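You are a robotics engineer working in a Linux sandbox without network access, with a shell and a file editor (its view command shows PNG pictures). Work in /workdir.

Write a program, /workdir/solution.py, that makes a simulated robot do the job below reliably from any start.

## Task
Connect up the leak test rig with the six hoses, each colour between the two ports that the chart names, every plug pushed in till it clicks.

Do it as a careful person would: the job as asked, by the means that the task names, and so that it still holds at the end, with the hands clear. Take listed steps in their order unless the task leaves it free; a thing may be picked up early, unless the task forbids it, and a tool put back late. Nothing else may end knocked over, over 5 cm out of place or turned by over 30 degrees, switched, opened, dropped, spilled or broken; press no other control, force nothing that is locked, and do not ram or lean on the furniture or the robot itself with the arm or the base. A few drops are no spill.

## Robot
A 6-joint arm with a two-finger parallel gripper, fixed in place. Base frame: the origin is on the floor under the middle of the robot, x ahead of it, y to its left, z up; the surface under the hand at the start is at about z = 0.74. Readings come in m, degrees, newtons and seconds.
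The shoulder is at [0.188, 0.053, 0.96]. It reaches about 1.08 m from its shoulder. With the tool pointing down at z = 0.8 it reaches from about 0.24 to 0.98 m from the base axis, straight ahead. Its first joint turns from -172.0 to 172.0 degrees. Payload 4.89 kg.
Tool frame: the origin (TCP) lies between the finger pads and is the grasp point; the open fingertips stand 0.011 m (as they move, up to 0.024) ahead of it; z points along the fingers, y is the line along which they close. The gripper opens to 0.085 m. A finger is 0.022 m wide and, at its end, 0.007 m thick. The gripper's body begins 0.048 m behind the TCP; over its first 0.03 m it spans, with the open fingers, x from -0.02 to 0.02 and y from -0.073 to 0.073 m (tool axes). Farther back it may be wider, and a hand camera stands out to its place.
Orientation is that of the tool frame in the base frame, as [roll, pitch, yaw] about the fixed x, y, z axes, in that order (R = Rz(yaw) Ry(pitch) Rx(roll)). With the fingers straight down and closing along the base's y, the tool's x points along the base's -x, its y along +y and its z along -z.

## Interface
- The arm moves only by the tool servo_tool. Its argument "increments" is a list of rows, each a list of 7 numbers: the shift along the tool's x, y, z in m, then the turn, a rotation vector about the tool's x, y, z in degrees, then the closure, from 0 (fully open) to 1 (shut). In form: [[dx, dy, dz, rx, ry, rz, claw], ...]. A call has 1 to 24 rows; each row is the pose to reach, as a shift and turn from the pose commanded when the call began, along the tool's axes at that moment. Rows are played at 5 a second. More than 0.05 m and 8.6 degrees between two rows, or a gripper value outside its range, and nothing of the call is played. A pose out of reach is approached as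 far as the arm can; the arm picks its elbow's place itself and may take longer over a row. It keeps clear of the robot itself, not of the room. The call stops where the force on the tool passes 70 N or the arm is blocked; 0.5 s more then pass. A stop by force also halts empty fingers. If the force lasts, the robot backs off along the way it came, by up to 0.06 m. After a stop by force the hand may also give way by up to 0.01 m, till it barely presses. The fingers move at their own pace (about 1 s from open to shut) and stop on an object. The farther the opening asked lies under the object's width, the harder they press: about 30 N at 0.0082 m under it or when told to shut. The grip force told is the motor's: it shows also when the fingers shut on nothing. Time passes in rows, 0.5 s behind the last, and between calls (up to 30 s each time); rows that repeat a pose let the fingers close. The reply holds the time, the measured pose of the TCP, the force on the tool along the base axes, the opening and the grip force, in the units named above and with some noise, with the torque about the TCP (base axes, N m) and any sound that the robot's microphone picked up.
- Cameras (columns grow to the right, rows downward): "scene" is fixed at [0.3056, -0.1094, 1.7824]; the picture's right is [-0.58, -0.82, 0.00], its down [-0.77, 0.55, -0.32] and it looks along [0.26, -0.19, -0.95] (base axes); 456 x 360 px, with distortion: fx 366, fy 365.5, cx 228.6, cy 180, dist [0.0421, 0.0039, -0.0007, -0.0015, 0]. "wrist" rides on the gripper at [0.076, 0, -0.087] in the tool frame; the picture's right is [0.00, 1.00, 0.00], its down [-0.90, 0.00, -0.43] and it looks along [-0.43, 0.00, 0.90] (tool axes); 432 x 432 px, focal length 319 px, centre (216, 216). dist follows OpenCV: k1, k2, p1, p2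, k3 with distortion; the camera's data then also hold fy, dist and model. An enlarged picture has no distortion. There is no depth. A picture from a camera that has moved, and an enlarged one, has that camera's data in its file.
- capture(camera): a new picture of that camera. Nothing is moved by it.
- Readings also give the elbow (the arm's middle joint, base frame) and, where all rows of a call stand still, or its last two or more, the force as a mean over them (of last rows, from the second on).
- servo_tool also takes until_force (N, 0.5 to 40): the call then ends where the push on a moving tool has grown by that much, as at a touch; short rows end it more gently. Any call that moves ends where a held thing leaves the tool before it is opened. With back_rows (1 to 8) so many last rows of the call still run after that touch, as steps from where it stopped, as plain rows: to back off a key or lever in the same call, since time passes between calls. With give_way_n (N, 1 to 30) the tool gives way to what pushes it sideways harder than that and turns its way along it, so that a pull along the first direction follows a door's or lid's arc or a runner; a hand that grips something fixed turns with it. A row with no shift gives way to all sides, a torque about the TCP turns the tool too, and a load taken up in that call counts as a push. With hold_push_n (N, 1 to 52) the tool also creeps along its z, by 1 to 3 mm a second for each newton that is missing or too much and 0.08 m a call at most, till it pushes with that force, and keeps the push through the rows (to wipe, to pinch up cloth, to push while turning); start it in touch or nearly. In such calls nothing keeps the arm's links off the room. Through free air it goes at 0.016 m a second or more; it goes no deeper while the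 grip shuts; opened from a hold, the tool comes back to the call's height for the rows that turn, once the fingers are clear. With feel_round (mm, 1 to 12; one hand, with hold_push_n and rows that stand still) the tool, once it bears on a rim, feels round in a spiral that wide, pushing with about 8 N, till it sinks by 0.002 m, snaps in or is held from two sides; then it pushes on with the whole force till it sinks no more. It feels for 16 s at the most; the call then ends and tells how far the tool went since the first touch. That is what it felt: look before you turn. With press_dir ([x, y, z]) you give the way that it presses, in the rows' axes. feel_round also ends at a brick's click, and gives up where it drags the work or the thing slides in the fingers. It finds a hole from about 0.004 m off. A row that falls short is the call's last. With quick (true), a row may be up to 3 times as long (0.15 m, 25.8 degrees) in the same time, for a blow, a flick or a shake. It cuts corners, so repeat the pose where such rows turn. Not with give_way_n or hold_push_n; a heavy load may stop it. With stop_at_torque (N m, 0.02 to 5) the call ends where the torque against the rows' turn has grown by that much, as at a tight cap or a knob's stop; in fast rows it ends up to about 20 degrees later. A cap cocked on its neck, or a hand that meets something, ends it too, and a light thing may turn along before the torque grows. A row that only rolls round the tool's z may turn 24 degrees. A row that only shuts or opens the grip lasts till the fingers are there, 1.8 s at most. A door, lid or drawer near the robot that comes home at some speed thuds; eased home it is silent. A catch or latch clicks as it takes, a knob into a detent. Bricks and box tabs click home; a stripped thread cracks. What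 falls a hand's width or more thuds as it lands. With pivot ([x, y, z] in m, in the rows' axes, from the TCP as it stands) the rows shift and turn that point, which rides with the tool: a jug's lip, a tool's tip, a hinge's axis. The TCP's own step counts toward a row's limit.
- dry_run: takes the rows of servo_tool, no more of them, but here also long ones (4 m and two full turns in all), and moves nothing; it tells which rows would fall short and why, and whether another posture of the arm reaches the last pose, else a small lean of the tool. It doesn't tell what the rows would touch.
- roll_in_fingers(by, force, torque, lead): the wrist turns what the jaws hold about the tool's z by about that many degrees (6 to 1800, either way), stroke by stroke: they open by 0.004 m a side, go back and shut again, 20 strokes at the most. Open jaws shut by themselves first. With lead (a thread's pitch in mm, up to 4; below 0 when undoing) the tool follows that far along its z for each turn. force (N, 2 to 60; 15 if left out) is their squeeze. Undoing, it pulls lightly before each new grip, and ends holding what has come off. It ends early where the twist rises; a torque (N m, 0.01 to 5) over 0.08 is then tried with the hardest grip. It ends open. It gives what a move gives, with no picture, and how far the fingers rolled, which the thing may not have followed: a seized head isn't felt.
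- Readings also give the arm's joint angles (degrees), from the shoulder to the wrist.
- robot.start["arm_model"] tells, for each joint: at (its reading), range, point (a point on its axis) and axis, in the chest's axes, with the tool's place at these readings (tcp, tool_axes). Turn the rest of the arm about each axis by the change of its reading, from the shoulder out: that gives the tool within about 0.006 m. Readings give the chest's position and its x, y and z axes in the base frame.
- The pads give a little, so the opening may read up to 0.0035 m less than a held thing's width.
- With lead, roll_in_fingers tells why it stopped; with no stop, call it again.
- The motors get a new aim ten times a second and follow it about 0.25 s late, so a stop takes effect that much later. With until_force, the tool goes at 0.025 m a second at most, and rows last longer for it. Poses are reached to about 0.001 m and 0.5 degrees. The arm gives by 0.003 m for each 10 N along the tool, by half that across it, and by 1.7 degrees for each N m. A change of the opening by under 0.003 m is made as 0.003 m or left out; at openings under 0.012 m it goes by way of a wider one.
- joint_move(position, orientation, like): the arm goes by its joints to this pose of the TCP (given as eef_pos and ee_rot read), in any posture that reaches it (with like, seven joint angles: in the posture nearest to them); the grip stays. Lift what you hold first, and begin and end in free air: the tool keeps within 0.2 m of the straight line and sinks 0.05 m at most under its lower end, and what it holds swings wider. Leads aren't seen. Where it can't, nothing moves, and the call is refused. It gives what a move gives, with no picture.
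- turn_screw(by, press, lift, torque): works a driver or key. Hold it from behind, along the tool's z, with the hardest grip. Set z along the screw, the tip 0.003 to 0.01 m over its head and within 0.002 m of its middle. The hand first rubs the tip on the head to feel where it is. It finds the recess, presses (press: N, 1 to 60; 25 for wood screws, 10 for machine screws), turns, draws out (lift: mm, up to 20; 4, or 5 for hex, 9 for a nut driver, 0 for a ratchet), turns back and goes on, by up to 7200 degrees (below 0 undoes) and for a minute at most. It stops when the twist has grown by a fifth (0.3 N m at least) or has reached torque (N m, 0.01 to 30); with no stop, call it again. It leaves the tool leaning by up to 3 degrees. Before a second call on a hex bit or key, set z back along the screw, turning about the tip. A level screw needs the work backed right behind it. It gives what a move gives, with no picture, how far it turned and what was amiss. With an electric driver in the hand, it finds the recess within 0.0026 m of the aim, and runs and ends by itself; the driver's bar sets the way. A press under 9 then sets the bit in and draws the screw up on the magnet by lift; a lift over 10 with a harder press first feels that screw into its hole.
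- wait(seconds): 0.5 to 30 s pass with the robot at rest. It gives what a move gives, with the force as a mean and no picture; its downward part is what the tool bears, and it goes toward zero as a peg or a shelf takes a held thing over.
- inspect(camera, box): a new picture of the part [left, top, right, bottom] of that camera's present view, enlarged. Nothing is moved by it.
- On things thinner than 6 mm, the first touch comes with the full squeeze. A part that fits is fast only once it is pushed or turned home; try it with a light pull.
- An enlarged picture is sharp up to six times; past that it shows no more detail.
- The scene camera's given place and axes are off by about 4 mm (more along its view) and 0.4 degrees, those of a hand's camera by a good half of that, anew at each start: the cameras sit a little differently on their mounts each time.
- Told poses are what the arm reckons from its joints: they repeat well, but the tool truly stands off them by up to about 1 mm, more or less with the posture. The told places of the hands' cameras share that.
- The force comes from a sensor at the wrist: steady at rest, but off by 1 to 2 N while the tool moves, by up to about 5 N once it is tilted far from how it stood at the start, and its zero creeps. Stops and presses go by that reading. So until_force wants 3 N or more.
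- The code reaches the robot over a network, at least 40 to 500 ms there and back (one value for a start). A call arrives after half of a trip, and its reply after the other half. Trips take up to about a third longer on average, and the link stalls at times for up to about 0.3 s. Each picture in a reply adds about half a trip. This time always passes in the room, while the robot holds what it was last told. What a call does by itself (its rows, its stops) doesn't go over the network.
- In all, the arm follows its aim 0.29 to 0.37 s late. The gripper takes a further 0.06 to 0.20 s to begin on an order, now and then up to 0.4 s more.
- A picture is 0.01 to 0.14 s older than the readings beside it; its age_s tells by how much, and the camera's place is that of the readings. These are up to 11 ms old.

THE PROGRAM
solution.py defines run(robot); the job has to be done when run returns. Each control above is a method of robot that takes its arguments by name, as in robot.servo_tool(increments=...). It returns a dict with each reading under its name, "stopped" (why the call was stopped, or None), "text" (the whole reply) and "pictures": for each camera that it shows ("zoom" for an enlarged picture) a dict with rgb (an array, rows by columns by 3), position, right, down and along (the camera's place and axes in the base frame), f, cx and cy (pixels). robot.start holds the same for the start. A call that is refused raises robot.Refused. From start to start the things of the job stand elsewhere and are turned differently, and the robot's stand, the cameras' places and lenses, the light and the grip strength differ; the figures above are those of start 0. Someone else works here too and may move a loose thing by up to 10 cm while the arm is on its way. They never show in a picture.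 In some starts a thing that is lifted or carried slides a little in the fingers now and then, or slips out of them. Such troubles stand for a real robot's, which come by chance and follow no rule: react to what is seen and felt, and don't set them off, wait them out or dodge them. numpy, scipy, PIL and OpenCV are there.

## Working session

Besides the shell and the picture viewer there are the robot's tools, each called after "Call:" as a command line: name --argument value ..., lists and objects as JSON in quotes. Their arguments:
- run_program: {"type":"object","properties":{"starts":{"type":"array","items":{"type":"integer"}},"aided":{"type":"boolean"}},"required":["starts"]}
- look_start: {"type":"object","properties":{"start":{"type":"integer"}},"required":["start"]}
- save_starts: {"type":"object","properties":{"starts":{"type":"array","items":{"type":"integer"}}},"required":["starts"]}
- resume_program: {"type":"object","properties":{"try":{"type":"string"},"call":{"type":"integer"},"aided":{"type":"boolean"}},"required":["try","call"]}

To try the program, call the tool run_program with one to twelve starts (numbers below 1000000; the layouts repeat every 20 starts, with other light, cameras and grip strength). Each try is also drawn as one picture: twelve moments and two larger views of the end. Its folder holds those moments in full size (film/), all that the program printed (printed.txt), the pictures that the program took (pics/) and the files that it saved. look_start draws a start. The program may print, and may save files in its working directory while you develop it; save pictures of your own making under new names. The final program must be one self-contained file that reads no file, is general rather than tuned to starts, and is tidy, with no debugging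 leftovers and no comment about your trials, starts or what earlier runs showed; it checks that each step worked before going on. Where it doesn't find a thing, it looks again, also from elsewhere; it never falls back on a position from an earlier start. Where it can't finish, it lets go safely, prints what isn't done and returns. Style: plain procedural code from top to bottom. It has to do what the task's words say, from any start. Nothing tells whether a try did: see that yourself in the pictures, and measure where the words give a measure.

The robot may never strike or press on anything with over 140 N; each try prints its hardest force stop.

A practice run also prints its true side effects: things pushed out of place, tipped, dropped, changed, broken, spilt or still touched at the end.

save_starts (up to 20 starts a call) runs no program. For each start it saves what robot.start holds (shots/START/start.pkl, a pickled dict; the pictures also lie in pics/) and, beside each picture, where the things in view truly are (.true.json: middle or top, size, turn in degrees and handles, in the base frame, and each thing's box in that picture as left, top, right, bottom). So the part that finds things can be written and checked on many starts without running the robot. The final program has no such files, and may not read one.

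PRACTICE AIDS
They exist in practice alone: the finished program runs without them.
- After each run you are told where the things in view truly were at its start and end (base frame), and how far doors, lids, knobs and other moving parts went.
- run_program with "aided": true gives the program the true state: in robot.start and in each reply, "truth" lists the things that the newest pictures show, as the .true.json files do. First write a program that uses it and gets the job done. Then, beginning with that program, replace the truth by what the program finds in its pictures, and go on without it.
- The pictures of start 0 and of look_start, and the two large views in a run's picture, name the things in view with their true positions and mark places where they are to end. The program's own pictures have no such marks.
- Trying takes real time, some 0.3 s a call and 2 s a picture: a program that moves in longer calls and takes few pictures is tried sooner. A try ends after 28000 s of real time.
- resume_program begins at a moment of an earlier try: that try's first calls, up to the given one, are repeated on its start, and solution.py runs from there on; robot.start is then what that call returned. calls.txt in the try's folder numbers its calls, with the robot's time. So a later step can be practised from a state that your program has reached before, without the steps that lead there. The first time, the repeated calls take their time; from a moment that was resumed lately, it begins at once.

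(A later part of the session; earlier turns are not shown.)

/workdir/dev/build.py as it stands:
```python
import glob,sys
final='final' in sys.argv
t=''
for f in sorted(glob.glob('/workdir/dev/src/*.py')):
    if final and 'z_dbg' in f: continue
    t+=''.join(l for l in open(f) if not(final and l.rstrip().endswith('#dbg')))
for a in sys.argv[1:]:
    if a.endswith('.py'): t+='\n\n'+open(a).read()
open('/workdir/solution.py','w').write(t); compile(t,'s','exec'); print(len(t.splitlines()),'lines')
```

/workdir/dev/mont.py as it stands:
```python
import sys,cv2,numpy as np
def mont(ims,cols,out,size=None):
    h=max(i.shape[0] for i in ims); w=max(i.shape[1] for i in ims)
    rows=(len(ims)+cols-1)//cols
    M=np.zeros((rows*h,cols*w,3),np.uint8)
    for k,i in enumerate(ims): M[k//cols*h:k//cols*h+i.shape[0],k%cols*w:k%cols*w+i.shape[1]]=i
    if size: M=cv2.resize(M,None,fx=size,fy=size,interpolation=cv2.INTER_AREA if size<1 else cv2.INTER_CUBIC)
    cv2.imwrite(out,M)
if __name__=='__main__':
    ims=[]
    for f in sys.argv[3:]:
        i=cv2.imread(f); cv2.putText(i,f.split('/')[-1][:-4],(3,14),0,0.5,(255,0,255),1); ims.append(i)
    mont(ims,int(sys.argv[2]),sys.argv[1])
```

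```bash
cd /workdir/runs; awk '$1>=268 && $1<=527 {printf "%s%s:%.1f ", ($4=="capture"&&p!="capture"&&pp!="capture")?"\n":"", ($4=="servo_tool")?$1:substr($4,1,1), $2-t} {t=$2; pp=p; p=$4}' 032_start654/calls.txt | sed -E 's/[cid]:[0-9.]+/|/g; s/[0-9]+:1\.[3-7] /./g' | cut -c1-600
```

```text
| 269:2.6 | 271:2.6 | 273:2.5 | 275:3.6 | 277:2.9 | 279:2.7 | 281:2.7 | 283:15.9 | 285:2.4 | | 288:2.1 | | 291:3.1 .293:3.0 ..296:2.4 297:3.0 
| 299:2.8 | 301:2.5 | 303:2.5 | 305:3.9 | 307:2.8 | 309:2.8 | 311:2.7 | 313:19.4 | 315:2.2 | | 318:2.1 | | 321:3.2 .323:3.0 .325:4.4 326:11.1 327:5.0 328:4.1 329:4.0 330:3.3 .332:2.4 333:1.9 
| 335:2.5 | 337:2.7 | 339:2.4 | 341:3.9 | 343:2.8 | 345:2.7 | 347:2.7 | 349:19.3 | 351:2.4 | | 354:2.2 | | 357:3.1 .359:3.2 .361:4.1 362:11.0 363:3.7 364:4.4 365:2.7 366:3.6 | 368:2.8 .......376:1.9 | 378:2.4 ..............393:2.0 .....399:1.9 400:2.1 401:2.3 
| 403:2.7 | 405:2.5 | 407:2.4 | 409:11.6 | 411:2.4 | | 414:3.1 | | 417:3.2 .419:3.1 .421:3.9 422:3.5 423:3.8 | 425:2.4 ......432:2.0 | 434:2.4 ...............450:1.9 ......457:2.0 458:2.6 
| 460:2.7 | 462:2.6 | 464:2.3 | 466:3.1 | 468:2.8 | 470:2.7 | 472:2.8 | 474:14.9 | 476:2.2 | | 479:2.1 | | 482:3.1 .484:3.1 485:1.8 486:4.0 487:10.9 488:4.9 489:1.1 490:4.2 491:2.7 492:3.4 | 494:2.9 ......501:1.9 | 503:2.2 ............516:1.8 517:1.9 ......524:1.9 525:2.6 
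| 527:2.5 
```

Call:
resume_program --try "032_start654" --call 400

```text
start 654: the program ran to its end; ended at 797 s after 0 calls; force stops 1, the hardest at 70 N; side effects: none; picture: runs/043_start654/film.png
truly, at the start (base frame, m): red hose middle [0.693, -0.117, 0.744]; red hose plug middle [0.766, -0.036, 0.747], turned -59.0 degrees; red hose plug middle [0.795, -0.081, 0.747], turned -54.0 degrees; yellow hose middle [0.666, -0.296, 0.744]; yellow hose plug middle [0.77, -0.254, 0.747], turned -84.0 degrees; yellow hose plug middle [0.774, -0.322, 0.747], turned -86.0 degrees; blue hose middle [0.729, 0.029, 0.744]; blue hose plug middle [0.831, 0.07, 0.747], turned -85.0 degrees; blue hose plug middle [0.836, 0.006, 0.747], turned -85.0 degrees; green hose middle [0.714, -0.261, 0.749]; green hose plug middle [0.816, -0.313, 0.747], turned 80.0 degrees; green hose plug middle [0.823, -0.227, 0.747], turned 90.0 degrees; orange hose middle [0.625, -0.529, 0.744]; orange hose plug middle [0.735, -0.525, 0.747], turned -105.0 degrees; orange hose plug middle [0.719, -0.586, 0.747], turned -105.0 degrees; black hose middle [0.627, -0.428, 0.744]
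truly, at the end (base frame, m): red hose middle [0.759, -0.056, 0.762]; red hose plug middle [0.857, 0.019, 0.78], turned -89.0 degrees; red hose plug middle [0.857, -0.134, 0.78], turned -90.0 degrees; yellow hose middle [0.714, -0.059, 0.751]; yellow hose plug middle [0.842, -0.045, 0.75], turned -100.0 degrees; yellow hose plug middle [0.751, -0.181, 0.747], turned -145.0 degrees; green hose middle [0.673, -0.296, 0.745]; green hose plug middle [0.783, -0.313, 0.747], turned 99.0 degrees; green hose plug middle [0.772, -0.247, 0.747], turned 99.0 degrees; orange hose middle [0.625, -0.529, 0.744]; orange hose plug middle [0.735, -0.525, 0.747], turned -105.0 degrees; orange hose plug middle [0.719, -0.586, 0.747], turned -105.0 degrees; black hose middle [0.627, -0.428, 0.744]; black hose plug middle [0.72, -0.37, 0.747], turned -75.0 degrees; black hose plug middle [0.737, -0.432, 0.747], turned -75.0 degrees
time_s: 797.3 | eef_pos: [0.8022, -0.0362, 0.9394] | ee_rot: [-179.7, 13.7, -179.6] | wrist_force: [1.0, 0.1, -0.8] | torque: [0.01, 0.11, -0.01] | opening: 0.0247 | joint angles: [-14.2, 31.5, 0.0, 84.3, 129.2, 86.8, -14.2] | elbow: [0.2771, -0.048, 1.3222] | stops so far: 1, the hardest at 70 N
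```

```bash
cd /workdir/dev; python3 - <<'E'
import cv2,glob,re
from mont import mont
d='/workdir/runs/032_start654/pics/'
F=sorted(glob.glob(d+'*.png'),key=lambda f:int(re.search(r'(\d+)_\w+.png',f)[1]))
sel=[f for f in F if 399<=int(re.search(r'(\d+)_\w+.png',f)[1])<=512]
print([f.split('/')[-1][:-4] for f in sel])
want=[412,422,448,450,471,480,508,510]
ims=[]
for f in sel:
    n=int(re.search(r'(\d+)_\w+.png',f)[1])
    if n in want or n in(447,449,507,509):
        i=cv2.imread(f)[::-1,::-1].copy(); cv2.putText(i,str(n),(3,420),0,0.7,(0,0,255),2); ims.append(i)
mont(ims[:8],4,'/workdir/pics/a.png')
E
```

```text
['399_zoom', '412_zoom', '422_zoom', '448_wrist', '450_wrist', '452_wrist', '454_wrist', '457_zoom', '459_zoom', '462_zoom', '471_zoom', '480_zoom', '507_wrist', '509_wrist', '512_wrist']
```

View /workdir/pics/a.png

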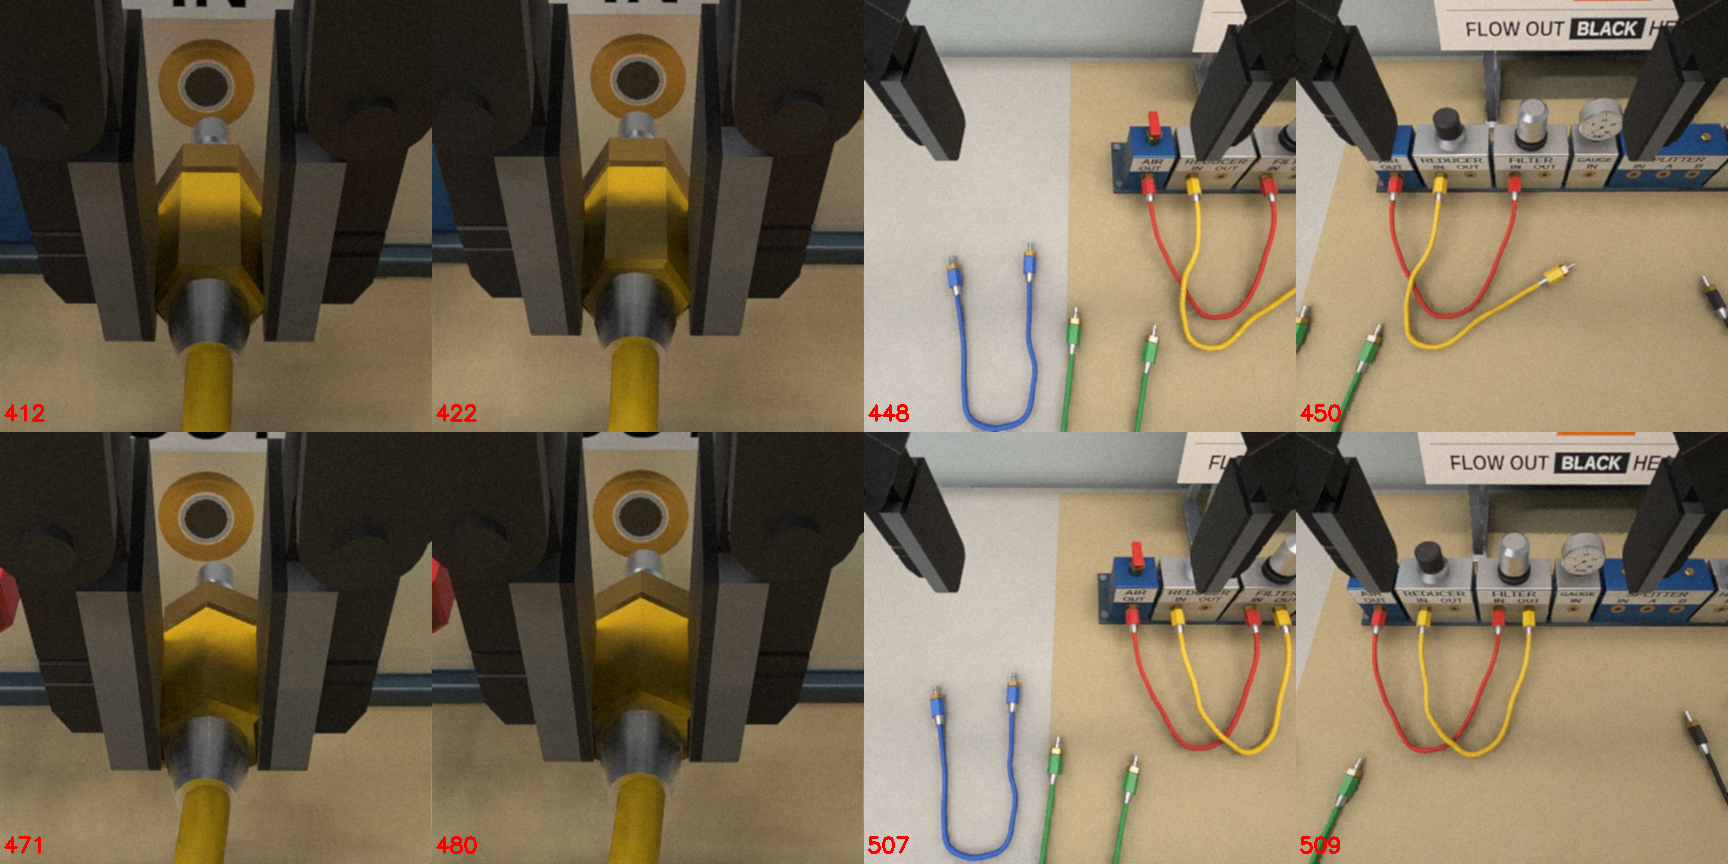

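```bash
cd /workdir/dev; python3 build.py final; wc -l ../solution.py; diff ../solution.py final_b.py && echo same; cat src/a_core.py
```

```text
1313 lines
1313 ../solution.py
same
"""Connects the leak test rig's hoses to the ports that its chart names.

The wrist camera finds the ports and reads the chart. Then, plug by plug, the robot surveys the table, moves aside what
is in the way, takes the plug, lines it up by sight and touch, and pushes it in till it clicks.

S is the dict of all that is known so far. Places on the table are often given in the rig's own terms: "along" it to
the right from its first port, and "out" from its front panel.
"""
import cv2
import numpy as np
from scipy.optimize import least_squares, linear_sum_assignment
from scipy.spatial.transform import Rotation

UP = np.array([0.0, 0.0, 1.0])
TABLE_Z = 0.74
PORT_COUNT = 12
PORT_HEIGHT = 0.04
RING_RADIUS = 0.008
FULL_OPENING = 0.085
FINGERTIP = 0.0243
PAD_HALF = 0.011
SIDE_ROOM = 0.29


# ---------------------------------------------------------------- geometry, moves and pictures

def unit(v):
    return np.asarray(v, float) / np.linalg.norm(v)


def heading(yaw):
    return np.array([np.cos(np.radians(yaw)), np.sin(np.radians(yaw)), 0.0])


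def yaw_of(v):
    return float(np.degrees(np.arctan2(v[1], v[0])))


def tool_axes(yaw, lean=0.0):
    """Fingers down and leaning toward the heading yaw, with the camera behind them."""
    return Rotation.from_euler("ZY", [yaw, -lean], degrees=True).as_matrix() @ np.diag([-1.0, 1.0, -1.0])


def pose(S):
    reply = S["reply"]
    return np.array(reply["eef_pos"]), Rotation.from_euler("xyz", reply["ee_rot"], degrees=True).as_matrix()


def row_to(S, start, target):
    (p, R), (q, Q) = start, target
    turn = Rotation.from_matrix(R.T @ Q).as_rotvec(degrees=True)
    return [float(x) for x in (*(R.T @ (q - p)), *turn, 1 - S["opening"] / FULL_OPENING)]


def overhang(S, target):
    """How far the hand or the forearm, which stands out to the hand's right, would leave the room beside the rig."""
    p, R = target
    wrist = p - R[:, 2] * 0.24
    forearm = wrist - heading(yaw_of(wrist)) * 0.1 + heading(yaw_of(wrist) - 90) * 0.13
    along = rig_place(S, [p, p + R @ S["camera"]["at"], wrist, forearm])[0]
    return max(0.0, along.max() - S["length"] - SIDE_ROOM)


def move(S, *targets, step=0.04, rest=1, **options):
    """Go through the targets, each a (position, axes) pair, in straight lines. False if the arm was stopped."""
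    path = [pose(S)]
    for q, Q in targets:
        if "ports" in S:
            q = q + heading(S["yaw"] + 90) * overhang(S, (q, Q))
        p, R = path[-1]
        turn = Rotation.from_matrix(R.T @ Q).as_rotvec()
        n = max(1, int(np.ceil(max(np.linalg.norm(q - p) / step, np.degrees(np.linalg.norm(turn)) / 8))))
        path += [(p + (q - p) * k / n, R @ Rotation.from_rotvec(turn * k / n).as_matrix()) for k in range(1, n + 1)]
    path += [path[-1]] * rest
    for first in range(1, len(path), 20):
        rows = [row_to(S, path[first - 1], target) for target in path[first:first + 20]]
        S["reply"] = S["robot"].servo_tool(increments=rows, **options)
        S["heard"] += str(S["reply"].get("heard", ""))
        note(S, "   mv", len(rows), options, S["reply"]["eef_pos"], S["reply"]["wrist_force"], S["reply"]["opening"], (S["reply"]["stopped"] or "")[:50], S["reply"].get("heard", ""))  #dbg
        stop = S["reply"]["stopped"] or ""
        if "left the tool" in stop or "blocked" in stop:
            print("The arm was blocked." if "blocked" in stop else "A hose slipped out of the fingers.")
        if stop or np.linalg.norm(pose(S)[0] - path[first + len(rows) - 1][0]) > 0.03:
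            return False
    return True


def shift(S, offset, **options):
    p, R = pose(S)
    return move(S, (p + offset, R), **options)


def set_fingers(S, opening):
    S["opening"] = opening
    shift(S, np.zeros(3))


def reaches(S, target):
    return not S["robot"].dry_run(increments=[row_to(S, pose(S), target)]).get("would fall short")


def told_camera(pic):
    u, _, vt = np.linalg.svd(np.column_stack([pic["right"], pic["down"], pic["along"]]))
    return np.array(pic["position"], float), u @ vt


def calibrated(pic, mount):
    position, axes = told_camera(pic)
    return dict(pic, at=position + axes @ mount[:3], axes=axes @ Rotation.from_rotvec(mount[3:]).as_matrix())


def project(pic, points):
    local = (np.asarray(points) - pic["at"]) @ pic["axes"]
    return local[..., :2] / np.maximum(local[..., 2:], 1e-3) * pic["f"] + [pic["cx"] - 0.5, pic["cy"] - 0.5]


def on_plane(pic, pixels, point, normal=UP):
    xy = (np.asarray(pixels, float) - [pic["cx"] - 0.5, pic["cy"] - 0.5]) / pic["f"]
    rays = np.concatenate([xy, np.ones_like(xy[..., :1])], -1) @ pic["axes"].T
    return pic["at"] + rays * (((point - pic["at"]) @ normal) / (rays @ normal))[..., None]


def look(S, target=None, width=None):
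    """A wrist picture, or the part of it that shows so wide a field around the target, enlarged."""
    if target is None:
        return calibrated(S["robot"].capture(camera="wrist")["pictures"]["wrist"], S["mount"])
    p, R = pose(S)
    camera = dict(S["camera"], at=p + R @ S["camera"]["at"], axes=R @ S["camera"]["axes"])
    size = camera["rgb"].shape[0]
    half = min(size // 2, int(camera["f"] * width / 2 / np.linalg.norm(target - camera["at"])))
    u, v = (int(x) for x in project(camera, target).clip(half, size - half))
    reply = S["robot"].inspect(camera="wrist", box=[u - half, v - half, u + half, v + half])
    return calibrated(reply["pictures"]["zoom"], S["mount"])


def aim(S, target, yaw, slant, distance, lean, roll=0.0):
    """The tool pose that puts the camera at this distance from the target, slant degrees off the vertical."""
    sight = heading(yaw) * np.sin(np.radians(slant)) - UP * np.cos(np.radians(slant))
    R = Rotation.from_rotvec(sight * roll, degrees=True).as_matrix() @ tool_axes(yaw, lean)
    return target - sight * distance - R @ S["camera"]["at"], R


def rig_point(S, along, out, z):
    """The point that far right of the first port and that far in front of the panel."""
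    along, out = np.asarray(along, float)[..., None], np.asarray(out, float)[..., None]
    return S["ports"][0] * [1, 1, 0] + along * heading(S["yaw"] - 90) - out * heading(S["yaw"]) + UP * z


def rig_place(S, points):
    offset = np.asarray(points) - S["ports"][0]
    return offset @ heading(S["yaw"] - 90), -offset @ heading(S["yaw"])
```

```bash
cd /workdir/dev; cat src/f_work.py
```

```text
# ---------------------------------------------------------------- gripping

CLEAR_Z = TABLE_Z + 0.2


def holding(S):
    return 0.012 < S["reply"]["opening"] < 0.0175


def above(target, height):
    p, R = target
    return p - R[:, 2] * 0.03 + UP * height, R


def close_on(S, target):
    """Go down to the grip gently and shut the fingers. False if they met something on the way."""
    p, R = target
    if not move(S, above(target, 0.0), until_force=6):
        return False
    move(S, (p - R[:, 2] * 0.018, R), rest=0, until_force=5)
    move(S, target, step=0.002, until_force=4)
    note(S, "down", (p - pose(S)[0]) @ R * 1000)  #dbg
    if np.linalg.norm(pose(S)[0] - p) > 0.005:
        return False
    set_fingers(S, 0.0)
    note(S, "shut", S["reply"]["opening"], S["reply"]["grip_force"])  #dbg
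    return True


def in_hand(S, plug):
    """The plug's place in the tool frame, once the fingers have centred it."""
    p, R = pose(S)
    at, axis = R.T @ (plug["at"] - p), R.T @ plug_axis(plug)
    return {"colour": plug["colour"], "at": at * [1, 0, 1], "axis": unit(axis * [1, 0, 1]), "roll": plug["roll"],
            "hooked": plug["pitch"] > 3}


def measure_plug(pictures, plug):
    """Fit the plug to near pictures, first trying the heights along the line in which it was spotted."""
    views = [(pic, weigh(pic, plug["colour"])) for pic in pictures]
    sight = plug["eye"] - plug["at"]
    guesses = [dict(plug, at=plug["at"] + sight / sight[2] * rise) for rise in np.arange(0, 0.045, 0.005)]
    plug = max(guesses, key=lambda guess: sum(plug_support(*view, guess) for view in views))
    return fit_plug(views, plug, [heading(plug["yaw"]), heading(plug["yaw"] + 90), UP], ["yaw", "pitch", "roll"])


def best_grip(S, pictures, plug):
    grips = plug_grips(S, pictures, plug) if plug["least"] > 0.3 else []
    note(S, "grip cost", grips[0][0] if grips else None)  #dbg
    return next((target for cost, target in grips if cost < 0.45 and reaches(S, target)), None)


def pick(S, plug):
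    """Measure the plug from near by and take it. Gives its place in the hand, or None."""
    pictures = []
    p, R = aim(S, plug["at"], S["yaw"], 18, 0.27, 10)
    left = heading(S["yaw"] + 90)
    p = p + left * min(0.05, overhang(S, (p - left * 0.08, R)))
    for side in (0.08, -0.08):
        move(S, (p + left * side, R))
        pictures.append(sort_pixels(S, look(S, plug["at"], 0.12)))
    plug = measure_plug(pictures, plug)
    keep(S, "close", pictures=pictures, plugs=[plug])  #dbg
    note(S, "close", plug)  #dbg
    target = best_grip(S, pictures, plug)
    S["opening"] = GRIP_OPENING
    if target is None or not move(S, above(target, 0.12), above(target, 0.05)):
        return None
    pictures.append(sort_pixels(S, look(S, plug["at"], 0.1)))
    plug = measure_plug(pictures, plug)
    keep(S, "above", pictures=pictures, plugs=[plug])  #dbg
    note(S, "above", plug)  #dbg
    target = best_grip(S, pictures, plug)
    return in_hand(S, plug) if target and close_on(S, target) and holding(S) else None


def let_go(S):
    if S["opening"] == 0:
        set_fingers(S, max(GRIP_OPENING, S["reply"]["opening"] + 0.008))
    p, R = pose(S)
    q = p - R[:, 2] * 0.04 if p[2] < CLEAR_Z else p
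    move(S, (q, R), (np.r_[q[:2], max(q[2], CLEAR_Z)] - heading(S["yaw"]) * 0.03, R))


def put_down(S):
    """Lay whatever the fingers hold on the table, away from the rig, and rise."""
    if S["opening"] == 0 and S["reply"]["opening"] > 0.003:
        along, out = rig_place(S, pose(S)[0])
        if out < 0.11 and beyond_ends(S, along) < 0.11:
            shift(S, -heading(S["yaw"]) * (0.11 - out), until_force=15)
        shift(S, UP * min(0.0, TABLE_Z + 0.05 - pose(S)[0][2]), until_force=6)
        shift(S, UP * min(0.0, TABLE_Z + 0.029 - pose(S)[0][2]), step=0.002, until_force=4)
    let_go(S)


# ---------------------------------------------------------------- carrying and pushing in

HANG_HEIGHT = 0.32
GIVE = 0.00046
SEAT_DEPTH = 0.0123
TEST_PULL = 4.5


def tool_for(held, point, yaw):
    """The tool pose that holds the plug level and heading yaw, with its middle at the point."""
    top = unit(np.cross(held["axis"], [0, 1, 0]))
    local = np.array([held["axis"], np.cross(top, held["axis"]), top])
    R = np.column_stack([heading(yaw), heading(yaw + 90), UP]) @ local
    return point - R @ held["at"], R


def held_plug(S, held):
    p, R = pose(S)
    axis = R @ held["axis"]
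    return {"colour": held["colour"], "at": p + R @ held["at"], "yaw": yaw_of(axis),
            "pitch": np.degrees(np.arcsin(axis[2])), "roll": held["roll"]}


def hold_at(S, held, along, out, height):
    return tool_for(held, rig_point(S, along, out, TABLE_Z + height), S["yaw"])


def lift(S):
    return move(S, above(pose(S), 0.0), above(pose(S), 0.04), until_force=7) and holding(S)


def unhook(S, held, side):
    """Tip a hanging hose to the side that it curves to, so that a plug which rides on its other leg drops off."""
    p, R = level = hold_at(S, held, S["length"] / 2, 0.2, HANG_HEIGHT)
    tipped = p, Rotation.from_rotvec(heading(S["yaw"]) * side * 65, degrees=True).as_matrix() @ R
    note(S, "UNHOOK")  #dbg
    return move(S, level, step=0.02) and (not reaches(S, tipped) or move(S, tipped, rest=4) and move(S, level, rest=4))


def hang(S, held, side, landing):
    """Lift the whole hose clear by the held plug, and lower it at the landing until its other plug lies there."""
    along, out = rig_place(S, held_plug(S, held)["at"])
    return (lift(S) and move(S, hold_at(S, held, along, max(out, 0.14), HANG_HEIGHT), until_force=7)
            and (not held["hooked"] or unhook(S, held, side))
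            and move(S, hold_at(S, held, *landing, HANG_HEIGHT), step=0.02, rest=3)
            and move(S, hold_at(S, held, *landing, 0.1), step=0.015))


def carry(S, table, held, side):
    """Bring the held plug before its port, laying the hose out first if its other plug is loose. Gives the port."""
    colour = held["colour"]
    if len(open_ports(S, colour)) == 2:
        port, landing = plan_landing(S, table, colour, side)
        S["landings"].append((colour, landing))
        note(S, "LAND", port, np.round(landing, 2))  #dbg
        arrived = (hang(S, held, side, landing)
                   and move(S, hold_at(S, held, port_along(S, port), 0.07, 0.09), step=0.015))
    else:
        port = open_ports(S, colour)[0]
        arrived = lift(S) and move(S, hold_at(S, held, port_along(S, port), 0.07, 0.1), until_force=7)
    return port if arrived and holding(S) else None


def check_hand(S, held, hole, touched):
    """See from before the port how the plug sits in the fingers and where the hole is. Gives both."""
    ahead, side = heading(S["yaw"]), heading(S["yaw"] + 90)
    move(S, tool_for(held, hole - ahead * (TIP + 0.02), S["yaw"]), rest=2, until_force=8)
    guess = held_plug(S, held)
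    pic = look(S, guess["at"] + ahead * 0.015, 0.07)
    pic["kinds"] = pixel_kinds(S, pic)

    def penalty(plug):
        sunk = 0.0 if touched else (plug["at"][2] - guess["at"][2]) / 0.001
        return 0.003 * sunk ** 2 + 0.0001 * (plug["pitch"] - guess["pitch"]) ** 2

    shifts = [side, UP] if touched else [side, UP, ahead, unit(guess["at"] - pic["at"])]
    plug = fit_plug([(pic, weigh(pic, held["colour"]))], guess, shifts, ["pitch", "roll"], penalty)
    rings = [on_plane(pic, centre, hole, ahead) for centre, _ in find_rings(pic)]
    keep(S, "hand2" if touched else "hand", pictures=[pic], plugs=[plug], guess=guess, hole=hole)  #dbg
    note(S, "hand %.2f" % plug["score"], (plug["at"] - guess["at"]) @ np.column_stack([ahead, side, UP]) * 1000, plug["pitch"] - guess["pitch"], plug["roll"])  #dbg
    note(S, "rings", *[(ring - hole) @ np.column_stack([side, UP]) * 1000 for ring in rings])  #dbg
    body = pic["kinds"][plug_picture(pic, plug) == PARTS.index(BODY) + 1]
    seen = plug["score"] > 0.2 and COLOURS[np.bincount(body, minlength=len(KINDS))[:BRASS].argmax()] == held["colour"]
    p, R = pose(S)
    held = dict(held, at=R.T @ (plug["at"] - p), axis=R.T @ plug_axis(plug), roll=plug["roll"], seen=seen)
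    return held, next((ring for ring in rings if np.linalg.norm(ring - hole) < 0.004), hole)


def pushback(S):
    return (S["idle"] - S["reply"]["wrist_force"]) @ heading(S["yaw"])


def line_up(S, held, point):
    """Hold the tip just before the point, and note the force that the wrist reads there."""
    target = tool_for(held, point - heading(S["yaw"]) * (TIP + 0.005), S["yaw"])
    move(S, target, until_force=6)
    move(S, target, rest=2)
    S["idle"], S["heard"] = np.array(S["reply"]["wrist_force"]), ""


def press(S, limit):
    """Step toward the panel until the plug snaps in, pushes back with the limit or leaves the fingers."""
    for _ in range(18):
        arrived = "snap" in S["heard"] or pushback(S) > limit
        if arrived or not holding(S) or not shift(S, heading(S["yaw"]) * 0.002, rest=2):
            break
    return "snap" in S["heard"]


def ease_to(S, force):
    shift(S, heading(S["yaw"]) * GIVE * (force - pushback(S)), step=0.003, rest=2)


def tip_depth(S, held, hole):
    return (held_plug(S, held)["at"] - hole) @ heading(S["yaw"]) + TIP


def rock_in(S, hole):
    """Try a plug that binds in its port at slightly different angles."""
    ease_to(S, 4)
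    p, R = pose(S)
    side = heading(S["yaw"] + 90)
    for turn in (3 * side, -3 * side, 3 * UP, -3 * UP, 6 * side, -6 * side):
        if not holding(S):
            break
        Q = Rotation.from_rotvec(turn, degrees=True).as_matrix()
        move(S, (hole + Q @ (p - hole), Q @ R), rest=2)
        note(S, "ROCK", turn.round())  #dbg
        if press(S, 21):
            return True
        ease_to(S, 4)
    return False


def holds_fast(S, held, hole):
    """Try the plug with a light pull."""
    ease_to(S, 2)
    for _ in range(14):
        if pushback(S) < -TEST_PULL or not holding(S):
            break
        shift(S, -heading(S["yaw"]) * 0.0005, rest=2)
    note(S, "pull 0 %.1f depth %.1f" % (pushback(S), tip_depth(S, held, hole) * 1000))  #dbg
    return pushback(S) < -TEST_PULL and tip_depth(S, held, hole) > SEAT_DEPTH - 0.003


def push_to_stop(S):
    """Push a plug that has clicked right up to its stop, then take the force off by degrees."""
    for force in (8, 17, 17, 9, 3, 0):
        ease_to(S, force)
        note(S, "stop", force, pushback(S), pose(S)[0] @ heading(S["yaw"]) * 1000)  #dbg


def drive_home(S, held, hole):
    """Push until the snap, feeling for the hole if the tip meets the rim."""
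    if not press(S, 11) and holding(S) and tip_depth(S, held, hole) < 0.003:
        ease_to(S, 3)
        shift(S, np.zeros(3), hold_push_n=12, feel_round=4, press_dir=(pose(S)[1].T @ heading(S["yaw"])).tolist())
        note(S, "felt depth %.1f" % (tip_depth(S, held, hole) * 1000), S["reply"].get("the tool went since the first touch"))  #dbg
    snapped = holding(S) and tip_depth(S, held, hole) > 0.003 and (press(S, 23) or rock_in(S, hole))
    note(S, "push depth %.1f" % (tip_depth(S, held, hole) * 1000), pushback(S), S["reply"]["wrist_force"] - S["idle"], S["reply"]["torque"])  #dbg
    if snapped and holds_fast(S, held, hole):
        push_to_stop(S)
        return True
    ease_to(S, 0)
    return False


def push_in(S, held, port):
    """Touch the panel to learn how far the tip stands out, line the plug up by sight and push it home."""
    ahead, hole = heading(S["yaw"]), S["ports"][port]
    for _ in range(3):
        held, hole = check_hand(S, held, hole, False)
        if not (held["seen"] and holding(S)):
            break
        line_up(S, held, hole + UP * 0.007)
        press(S, 2.5)
        if not holding(S):
            break
        note(S, "touch depth %.1f" % (tip_depth(S, held, hole) * 1000), pushback(S))  #dbg
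        held["at"] = held["at"] - pose(S)[1].T @ ahead * tip_depth(S, held, hole)
        shift(S, -ahead * 0.008)
        held, hole = check_hand(S, held, hole, True)
        line_up(S, held, hole)
        if drive_home(S, held, hole):
            return True
        if not holding(S):
            break
        shift(S, -ahead * (tip_depth(S, held, hole) + 0.012), step=0.005)
    return False


def see_seat(S, port, colour):
    """The plug as it is seen in its port, from a second side if need be. None if it isn't there."""
    seat, ahead = seated_plug(S, port, colour), heading(S["yaw"])
    S["opening"] = FULL_OPENING
    for turn, slant in ((0, 25), (35, 35), (-35, 35)):
        move(S, aim(S, seat["at"], S["yaw"] + turn, slant, 0.26, slant - 15))
        pic = look(S, seat["at"], 0.08)
        pic["kinds"] = pixel_kinds(S, pic)
        view = (pic, weigh(pic, colour))
        guess = max((dict(seat, at=seat["at"] - ahead * gap) for gap in np.arange(0, 0.015, 0.002)),
                    key=lambda guess: plug_support(*view, guess))
        plug = fit_plug([view], guess, [ahead, heading(S["yaw"] + 90)], ["yaw", "roll"], steps=(1, 0.5, 0.25))
        keep(S, "seat", pictures=[pic], plugs=[plug])  #dbg
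        note(S, "seat", port, plug["score"], (seat["at"] - plug["at"]) @ ahead * 1000)  #dbg
        if plug["score"] > 0.4 and SHOULDER - 0.002 < rig_place(S, plug["at"])[1] < TIP + 0.002:
            return plug
    return None


def take_seated(S, plug):
    """Shut the fingers on a plug in its port, having noted the force that the wrist reads with the hand free."""
    target = grip_pose(plug, 15, 0.004)
    S["opening"] = GRIP_OPENING
    if not move(S, above(target, 0.12), above(target, 0.03), rest=3):
        return False
    S["idle"] = np.array(S["reply"]["wrist_force"])
    return close_on(S, target) and holding(S)


def draw_out(S, port, plug):
    """Take a plug out of its port. Gives its place in the hand, or None."""
    held = in_hand(S, plug) if take_seated(S, plug) else None
    if held and shift(S, -heading(S["yaw"]) * 0.03, step=0.003, until_force=25):
        S["seated"].pop(port, None)
        return held
    let_go(S)
    return None


def plug_in(S, held, port):
    """Push the held plug in and let go, or else lay it down. One that slips and stays in the port is taken anew."""
    for _ in range(3):
        if push_in(S, held, port):
            S["seated"][port] = held["colour"]
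            let_go(S)
            return
        note(S, "FAILED")  #dbg
        if holding(S):
            break
        put_down(S)
        plug = see_seat(S, port, held["colour"])
        held = draw_out(S, port, plug) if plug else None
        if held is None:
            return
    put_down(S)


def connect(S, table, held, side):
    port = carry(S, table, held, side)
    if port is None:
        note(S, "FAILED")  #dbg
        put_down(S)
    else:
        plug_in(S, held, port)


def park(S, table, plug, held, side):
    landing = plan_parking(S, table, plug, side)
    note(S, "PARK", np.round(landing, 2))  #dbg
    hang(S, held, side, landing)
    put_down(S)


# ---------------------------------------------------------------- freeing a plug that can't be gripped

def lay_again(S, table, colour):
    """Draw a hose's only connected plug, and lay the hose out anew so that its other plug lands elsewhere."""
    port = next(port for port in S["chart"][colour] if port in S["seated"])
    held = draw_out(S, port, seated_plug(S, port, colour))
    if held:
        connect(S, table, dict(held, hooked=True), 1 if port == first_port(S, colour, 1) else -1)


def hose_grips(S, pictures, colour, plug):
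    """(cost, tool pose) for the stretches where the hose lies on the table, best near the plug."""
    points = rig_point(S, ALONG, OUT, TABLE_Z + 0.004)
    kinds = np.array([kinds_at(pic, points) for pic in pictures])
    own = (kinds == KINDS.index(colour)).sum(0)
    points = points[(own > 0.6 * (kinds != UNSEEN).sum(0)) & (OUT > 0.04)]
    grips = []
    for point in points[::max(1, len(points) // 80)]:
        near = points[np.linalg.norm(points - point, axis=1) < 0.012]
        spread, axes = np.linalg.eigh(np.cov(near[:, :2].T)) if len(near) > 25 else (np.ones(2), None)
        if spread[0] < 0.0025 ** 2 and spread[1] > 0.005 ** 2:
            yaw = S["yaw"] + (yaw_of(axes[:, 1]) - S["yaw"] + 90) % 180 - 90
            target = grip_pose({"at": near.mean(0), "yaw": yaw, "pitch": 0.0}, 0, 0.0)
            distance = np.linalg.norm(point - plug["at"]) if plug else 0.06
            if not hits_rig(S, target):
                grips.append((crowding(pictures, target, 0.006) + abs(distance - 0.06) + 2 * overreach(point)
                              + 0.3 * misses_at(S["drags"], colour, point), target))
    return sorted(grips, key=lambda grip: grip[0])


def drag_hose(S, pictures, table, colour, plug):
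    """Take the hose itself and draw it to where its plug has more room."""
    target = next((target for _, target in hose_grips(S, pictures, colour, plug)[:12] if reaches(S, target)), None)
    if target is None:
        return
    grip = np.array(rig_place(S, target[0]))
    tail = np.array(rig_place(S, plug["at"])) if plug else grip - [0, 0.06]
    anchors = [(port_along(S, port), 0.0) for port in S["chart"][colour] if port in S["seated"]]
    options = []
    for length in (0.06, 0.1, 0.14):
        for turn in range(-100, 101, 25):
            goal = grip + length * heading(yaw_of(grip - tail) + turn)[:2]
            end = goal + unit(tail - goal) * np.linalg.norm(tail - grip)
            stray = max(0.08 - min(end[1], goal[1]), goal[1] - 0.32, beyond_ends(S, goal[0]) - 0.15,
                        0.2 * overreach(rig_point(S, *end, TABLE_Z)),
                        *(np.linalg.norm(goal - anchor) - 0.22 for anchor in anchors))
            cost = clutter(table, colour, *end) + 0.3 * length + 0.0005 * abs(turn) + 10 * stray
            options.append((cost, tuple(goal)))
    goal = rig_point(S, *min(options)[1], target[0][2])
    note(S, "DRAG", grip, np.round(min(options)[1], 3))  #dbg
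    S["drags"].append((colour, target[0]))
    S["opening"] = GRIP_OPENING
    if move(S, above(target, 0.12), above(target, 0.02)) and close_on(S, target) and S["reply"]["opening"] > 0.002:
        move(S, above(target, 0.01), above((goal, target[1]), 0.01), until_force=6)
    put_down(S)


def free_plug(S, pictures, table, colour, plugs):
    """Drag the hose, and every other time lay it out anew if one end is connected."""
    tries = sum(job["kind"] == "free" and job["colour"] == colour for job in S["jobs"])
    if len(open_ports(S, colour)) == 1 and tries % 2:
        note(S, "RELAY")  #dbg
        lay_again(S, table, colour)
    else:
        drag_hose(S, pictures, table, colour, plugs[tries % len(plugs)] if plugs else None)


# ---------------------------------------------------------------- the whole job

MOST_JOBS = 70


def do_job(S):
    """Survey the table and do the one job that helps most."""
    pictures, plugs = survey(S, work_order(S)[0])
    table = table_map(S, pictures)
    job = choose(S, pictures, table, plugs)
    colour, plug = job["colour"], job["plug"]
    note(S, "CHOSE", job["kind"], colour)  #dbg
    held = pick(S, plug) if plug else None
    if job["kind"] == "free":
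        free_plug(S, pictures, table, colour, plugs[colour])
    elif not held:
        note(S, "MISSED")  #dbg
        S["misses"].append((colour, plug["at"]))
        put_down(S)
    elif job["kind"] == "park":
        park(S, table, plug, held, curve_side(S, plug, plugs[colour]))
    else:
        connect(S, table, held, curve_side(S, plug, plugs[colour]))
    S["jobs"].append(dict(job, changed=bool(held) or not plug))
    if S["jobs"][-1]["changed"]:
        S["misses"] = []


def check_seats(S):
    """Look at every connected plug, and put right or strike off those that aren't home. True if all were."""
    plugs = {port: see_seat(S, port, colour) for port, colour in sorted(S["seated"].items())}
    gaps = {port: rig_place(S, plug["at"])[1] - SHOULDER for port, plug in plugs.items() if plug}
    sound = True
    for port, plug in plugs.items():
        if plug is None:
            del S["seated"][port]
        elif gaps[port] > 0.0045:
            note(S, "RESEAT", port)  #dbg
            held = draw_out(S, port, plug)
            if held:
                plug_in(S, held, port)
        elif gaps[port] > np.median(list(gaps.values())) + 0.0007 and port not in S["pressed"]:
            note(S, "REPRESS", port)  #dbg
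            S["pressed"].append(port)
            if take_seated(S, plug):
                push_to_stop(S)
            let_go(S)
        else:
            continue
        sound = False
    return sound


def connect_all(S):
    """Gives what is left undone, in words, or None."""
    if not (measure_rig(S) or measure_rig(S)):
        return "no hose is connected, as the rig's ports were not found"
    S["chart"] = read_chart(S)
    if not S["chart"]:
        return "no hose is connected, as the chart could not be read"
    S["side"] = 1 if rig_place(S, np.zeros(3))[0] < S["length"] / 2 else -1
    for _ in range(6):
        while work_order(S) and len(S["jobs"]) < MOST_JOBS:
            do_job(S)
        if check_seats(S):
            return f"hoses not fully connected: {', '.join(work_order(S))}" if work_order(S) else None
    return f"not every plug is seen to be fully home; hoses with a loose end: {', '.join(work_order(S)) or 'none'}"


def run(robot):
    camera = robot.start["pictures"]["wrist"]
    S = {"robot": robot, "reply": robot.start, "opening": FULL_OPENING, "mount": np.zeros(6), "heard": "",
         "seated": {}, "jobs": [], "misses": [], "drags": [], "landings": [], "pressed": []}
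    (p, R), (position, axes) = pose(S), told_camera(camera)
    S["camera"] = dict(camera, at=R.T @ (position - p), axes=R.T @ axes)
    try:
        undone = connect_all(S)
    except robot.Refused as refusal:
        undone = f"a move was refused ({refusal}) with {len(S['seated'])} of {PORT_COUNT} plugs connected"
    if "ports" in S:
        put_down(S)
        move(S, (rig_point(S, S["length"] / 2, 0.2, TABLE_Z + HANG_HEIGHT), tool_axes(S["yaw"])))
    print(f"Not done: {undone}." if undone else "All six hoses are connected as the chart says.")
    if "white" in S: keep(S, "survey", pictures=overview(S, 0.09, 0.12), plugs=[])  #dbg
    print(len(S["jobs"]), "".join(j["kind"][0] if j["changed"] else "-" for j in S["jobs"]))  #dbg
```

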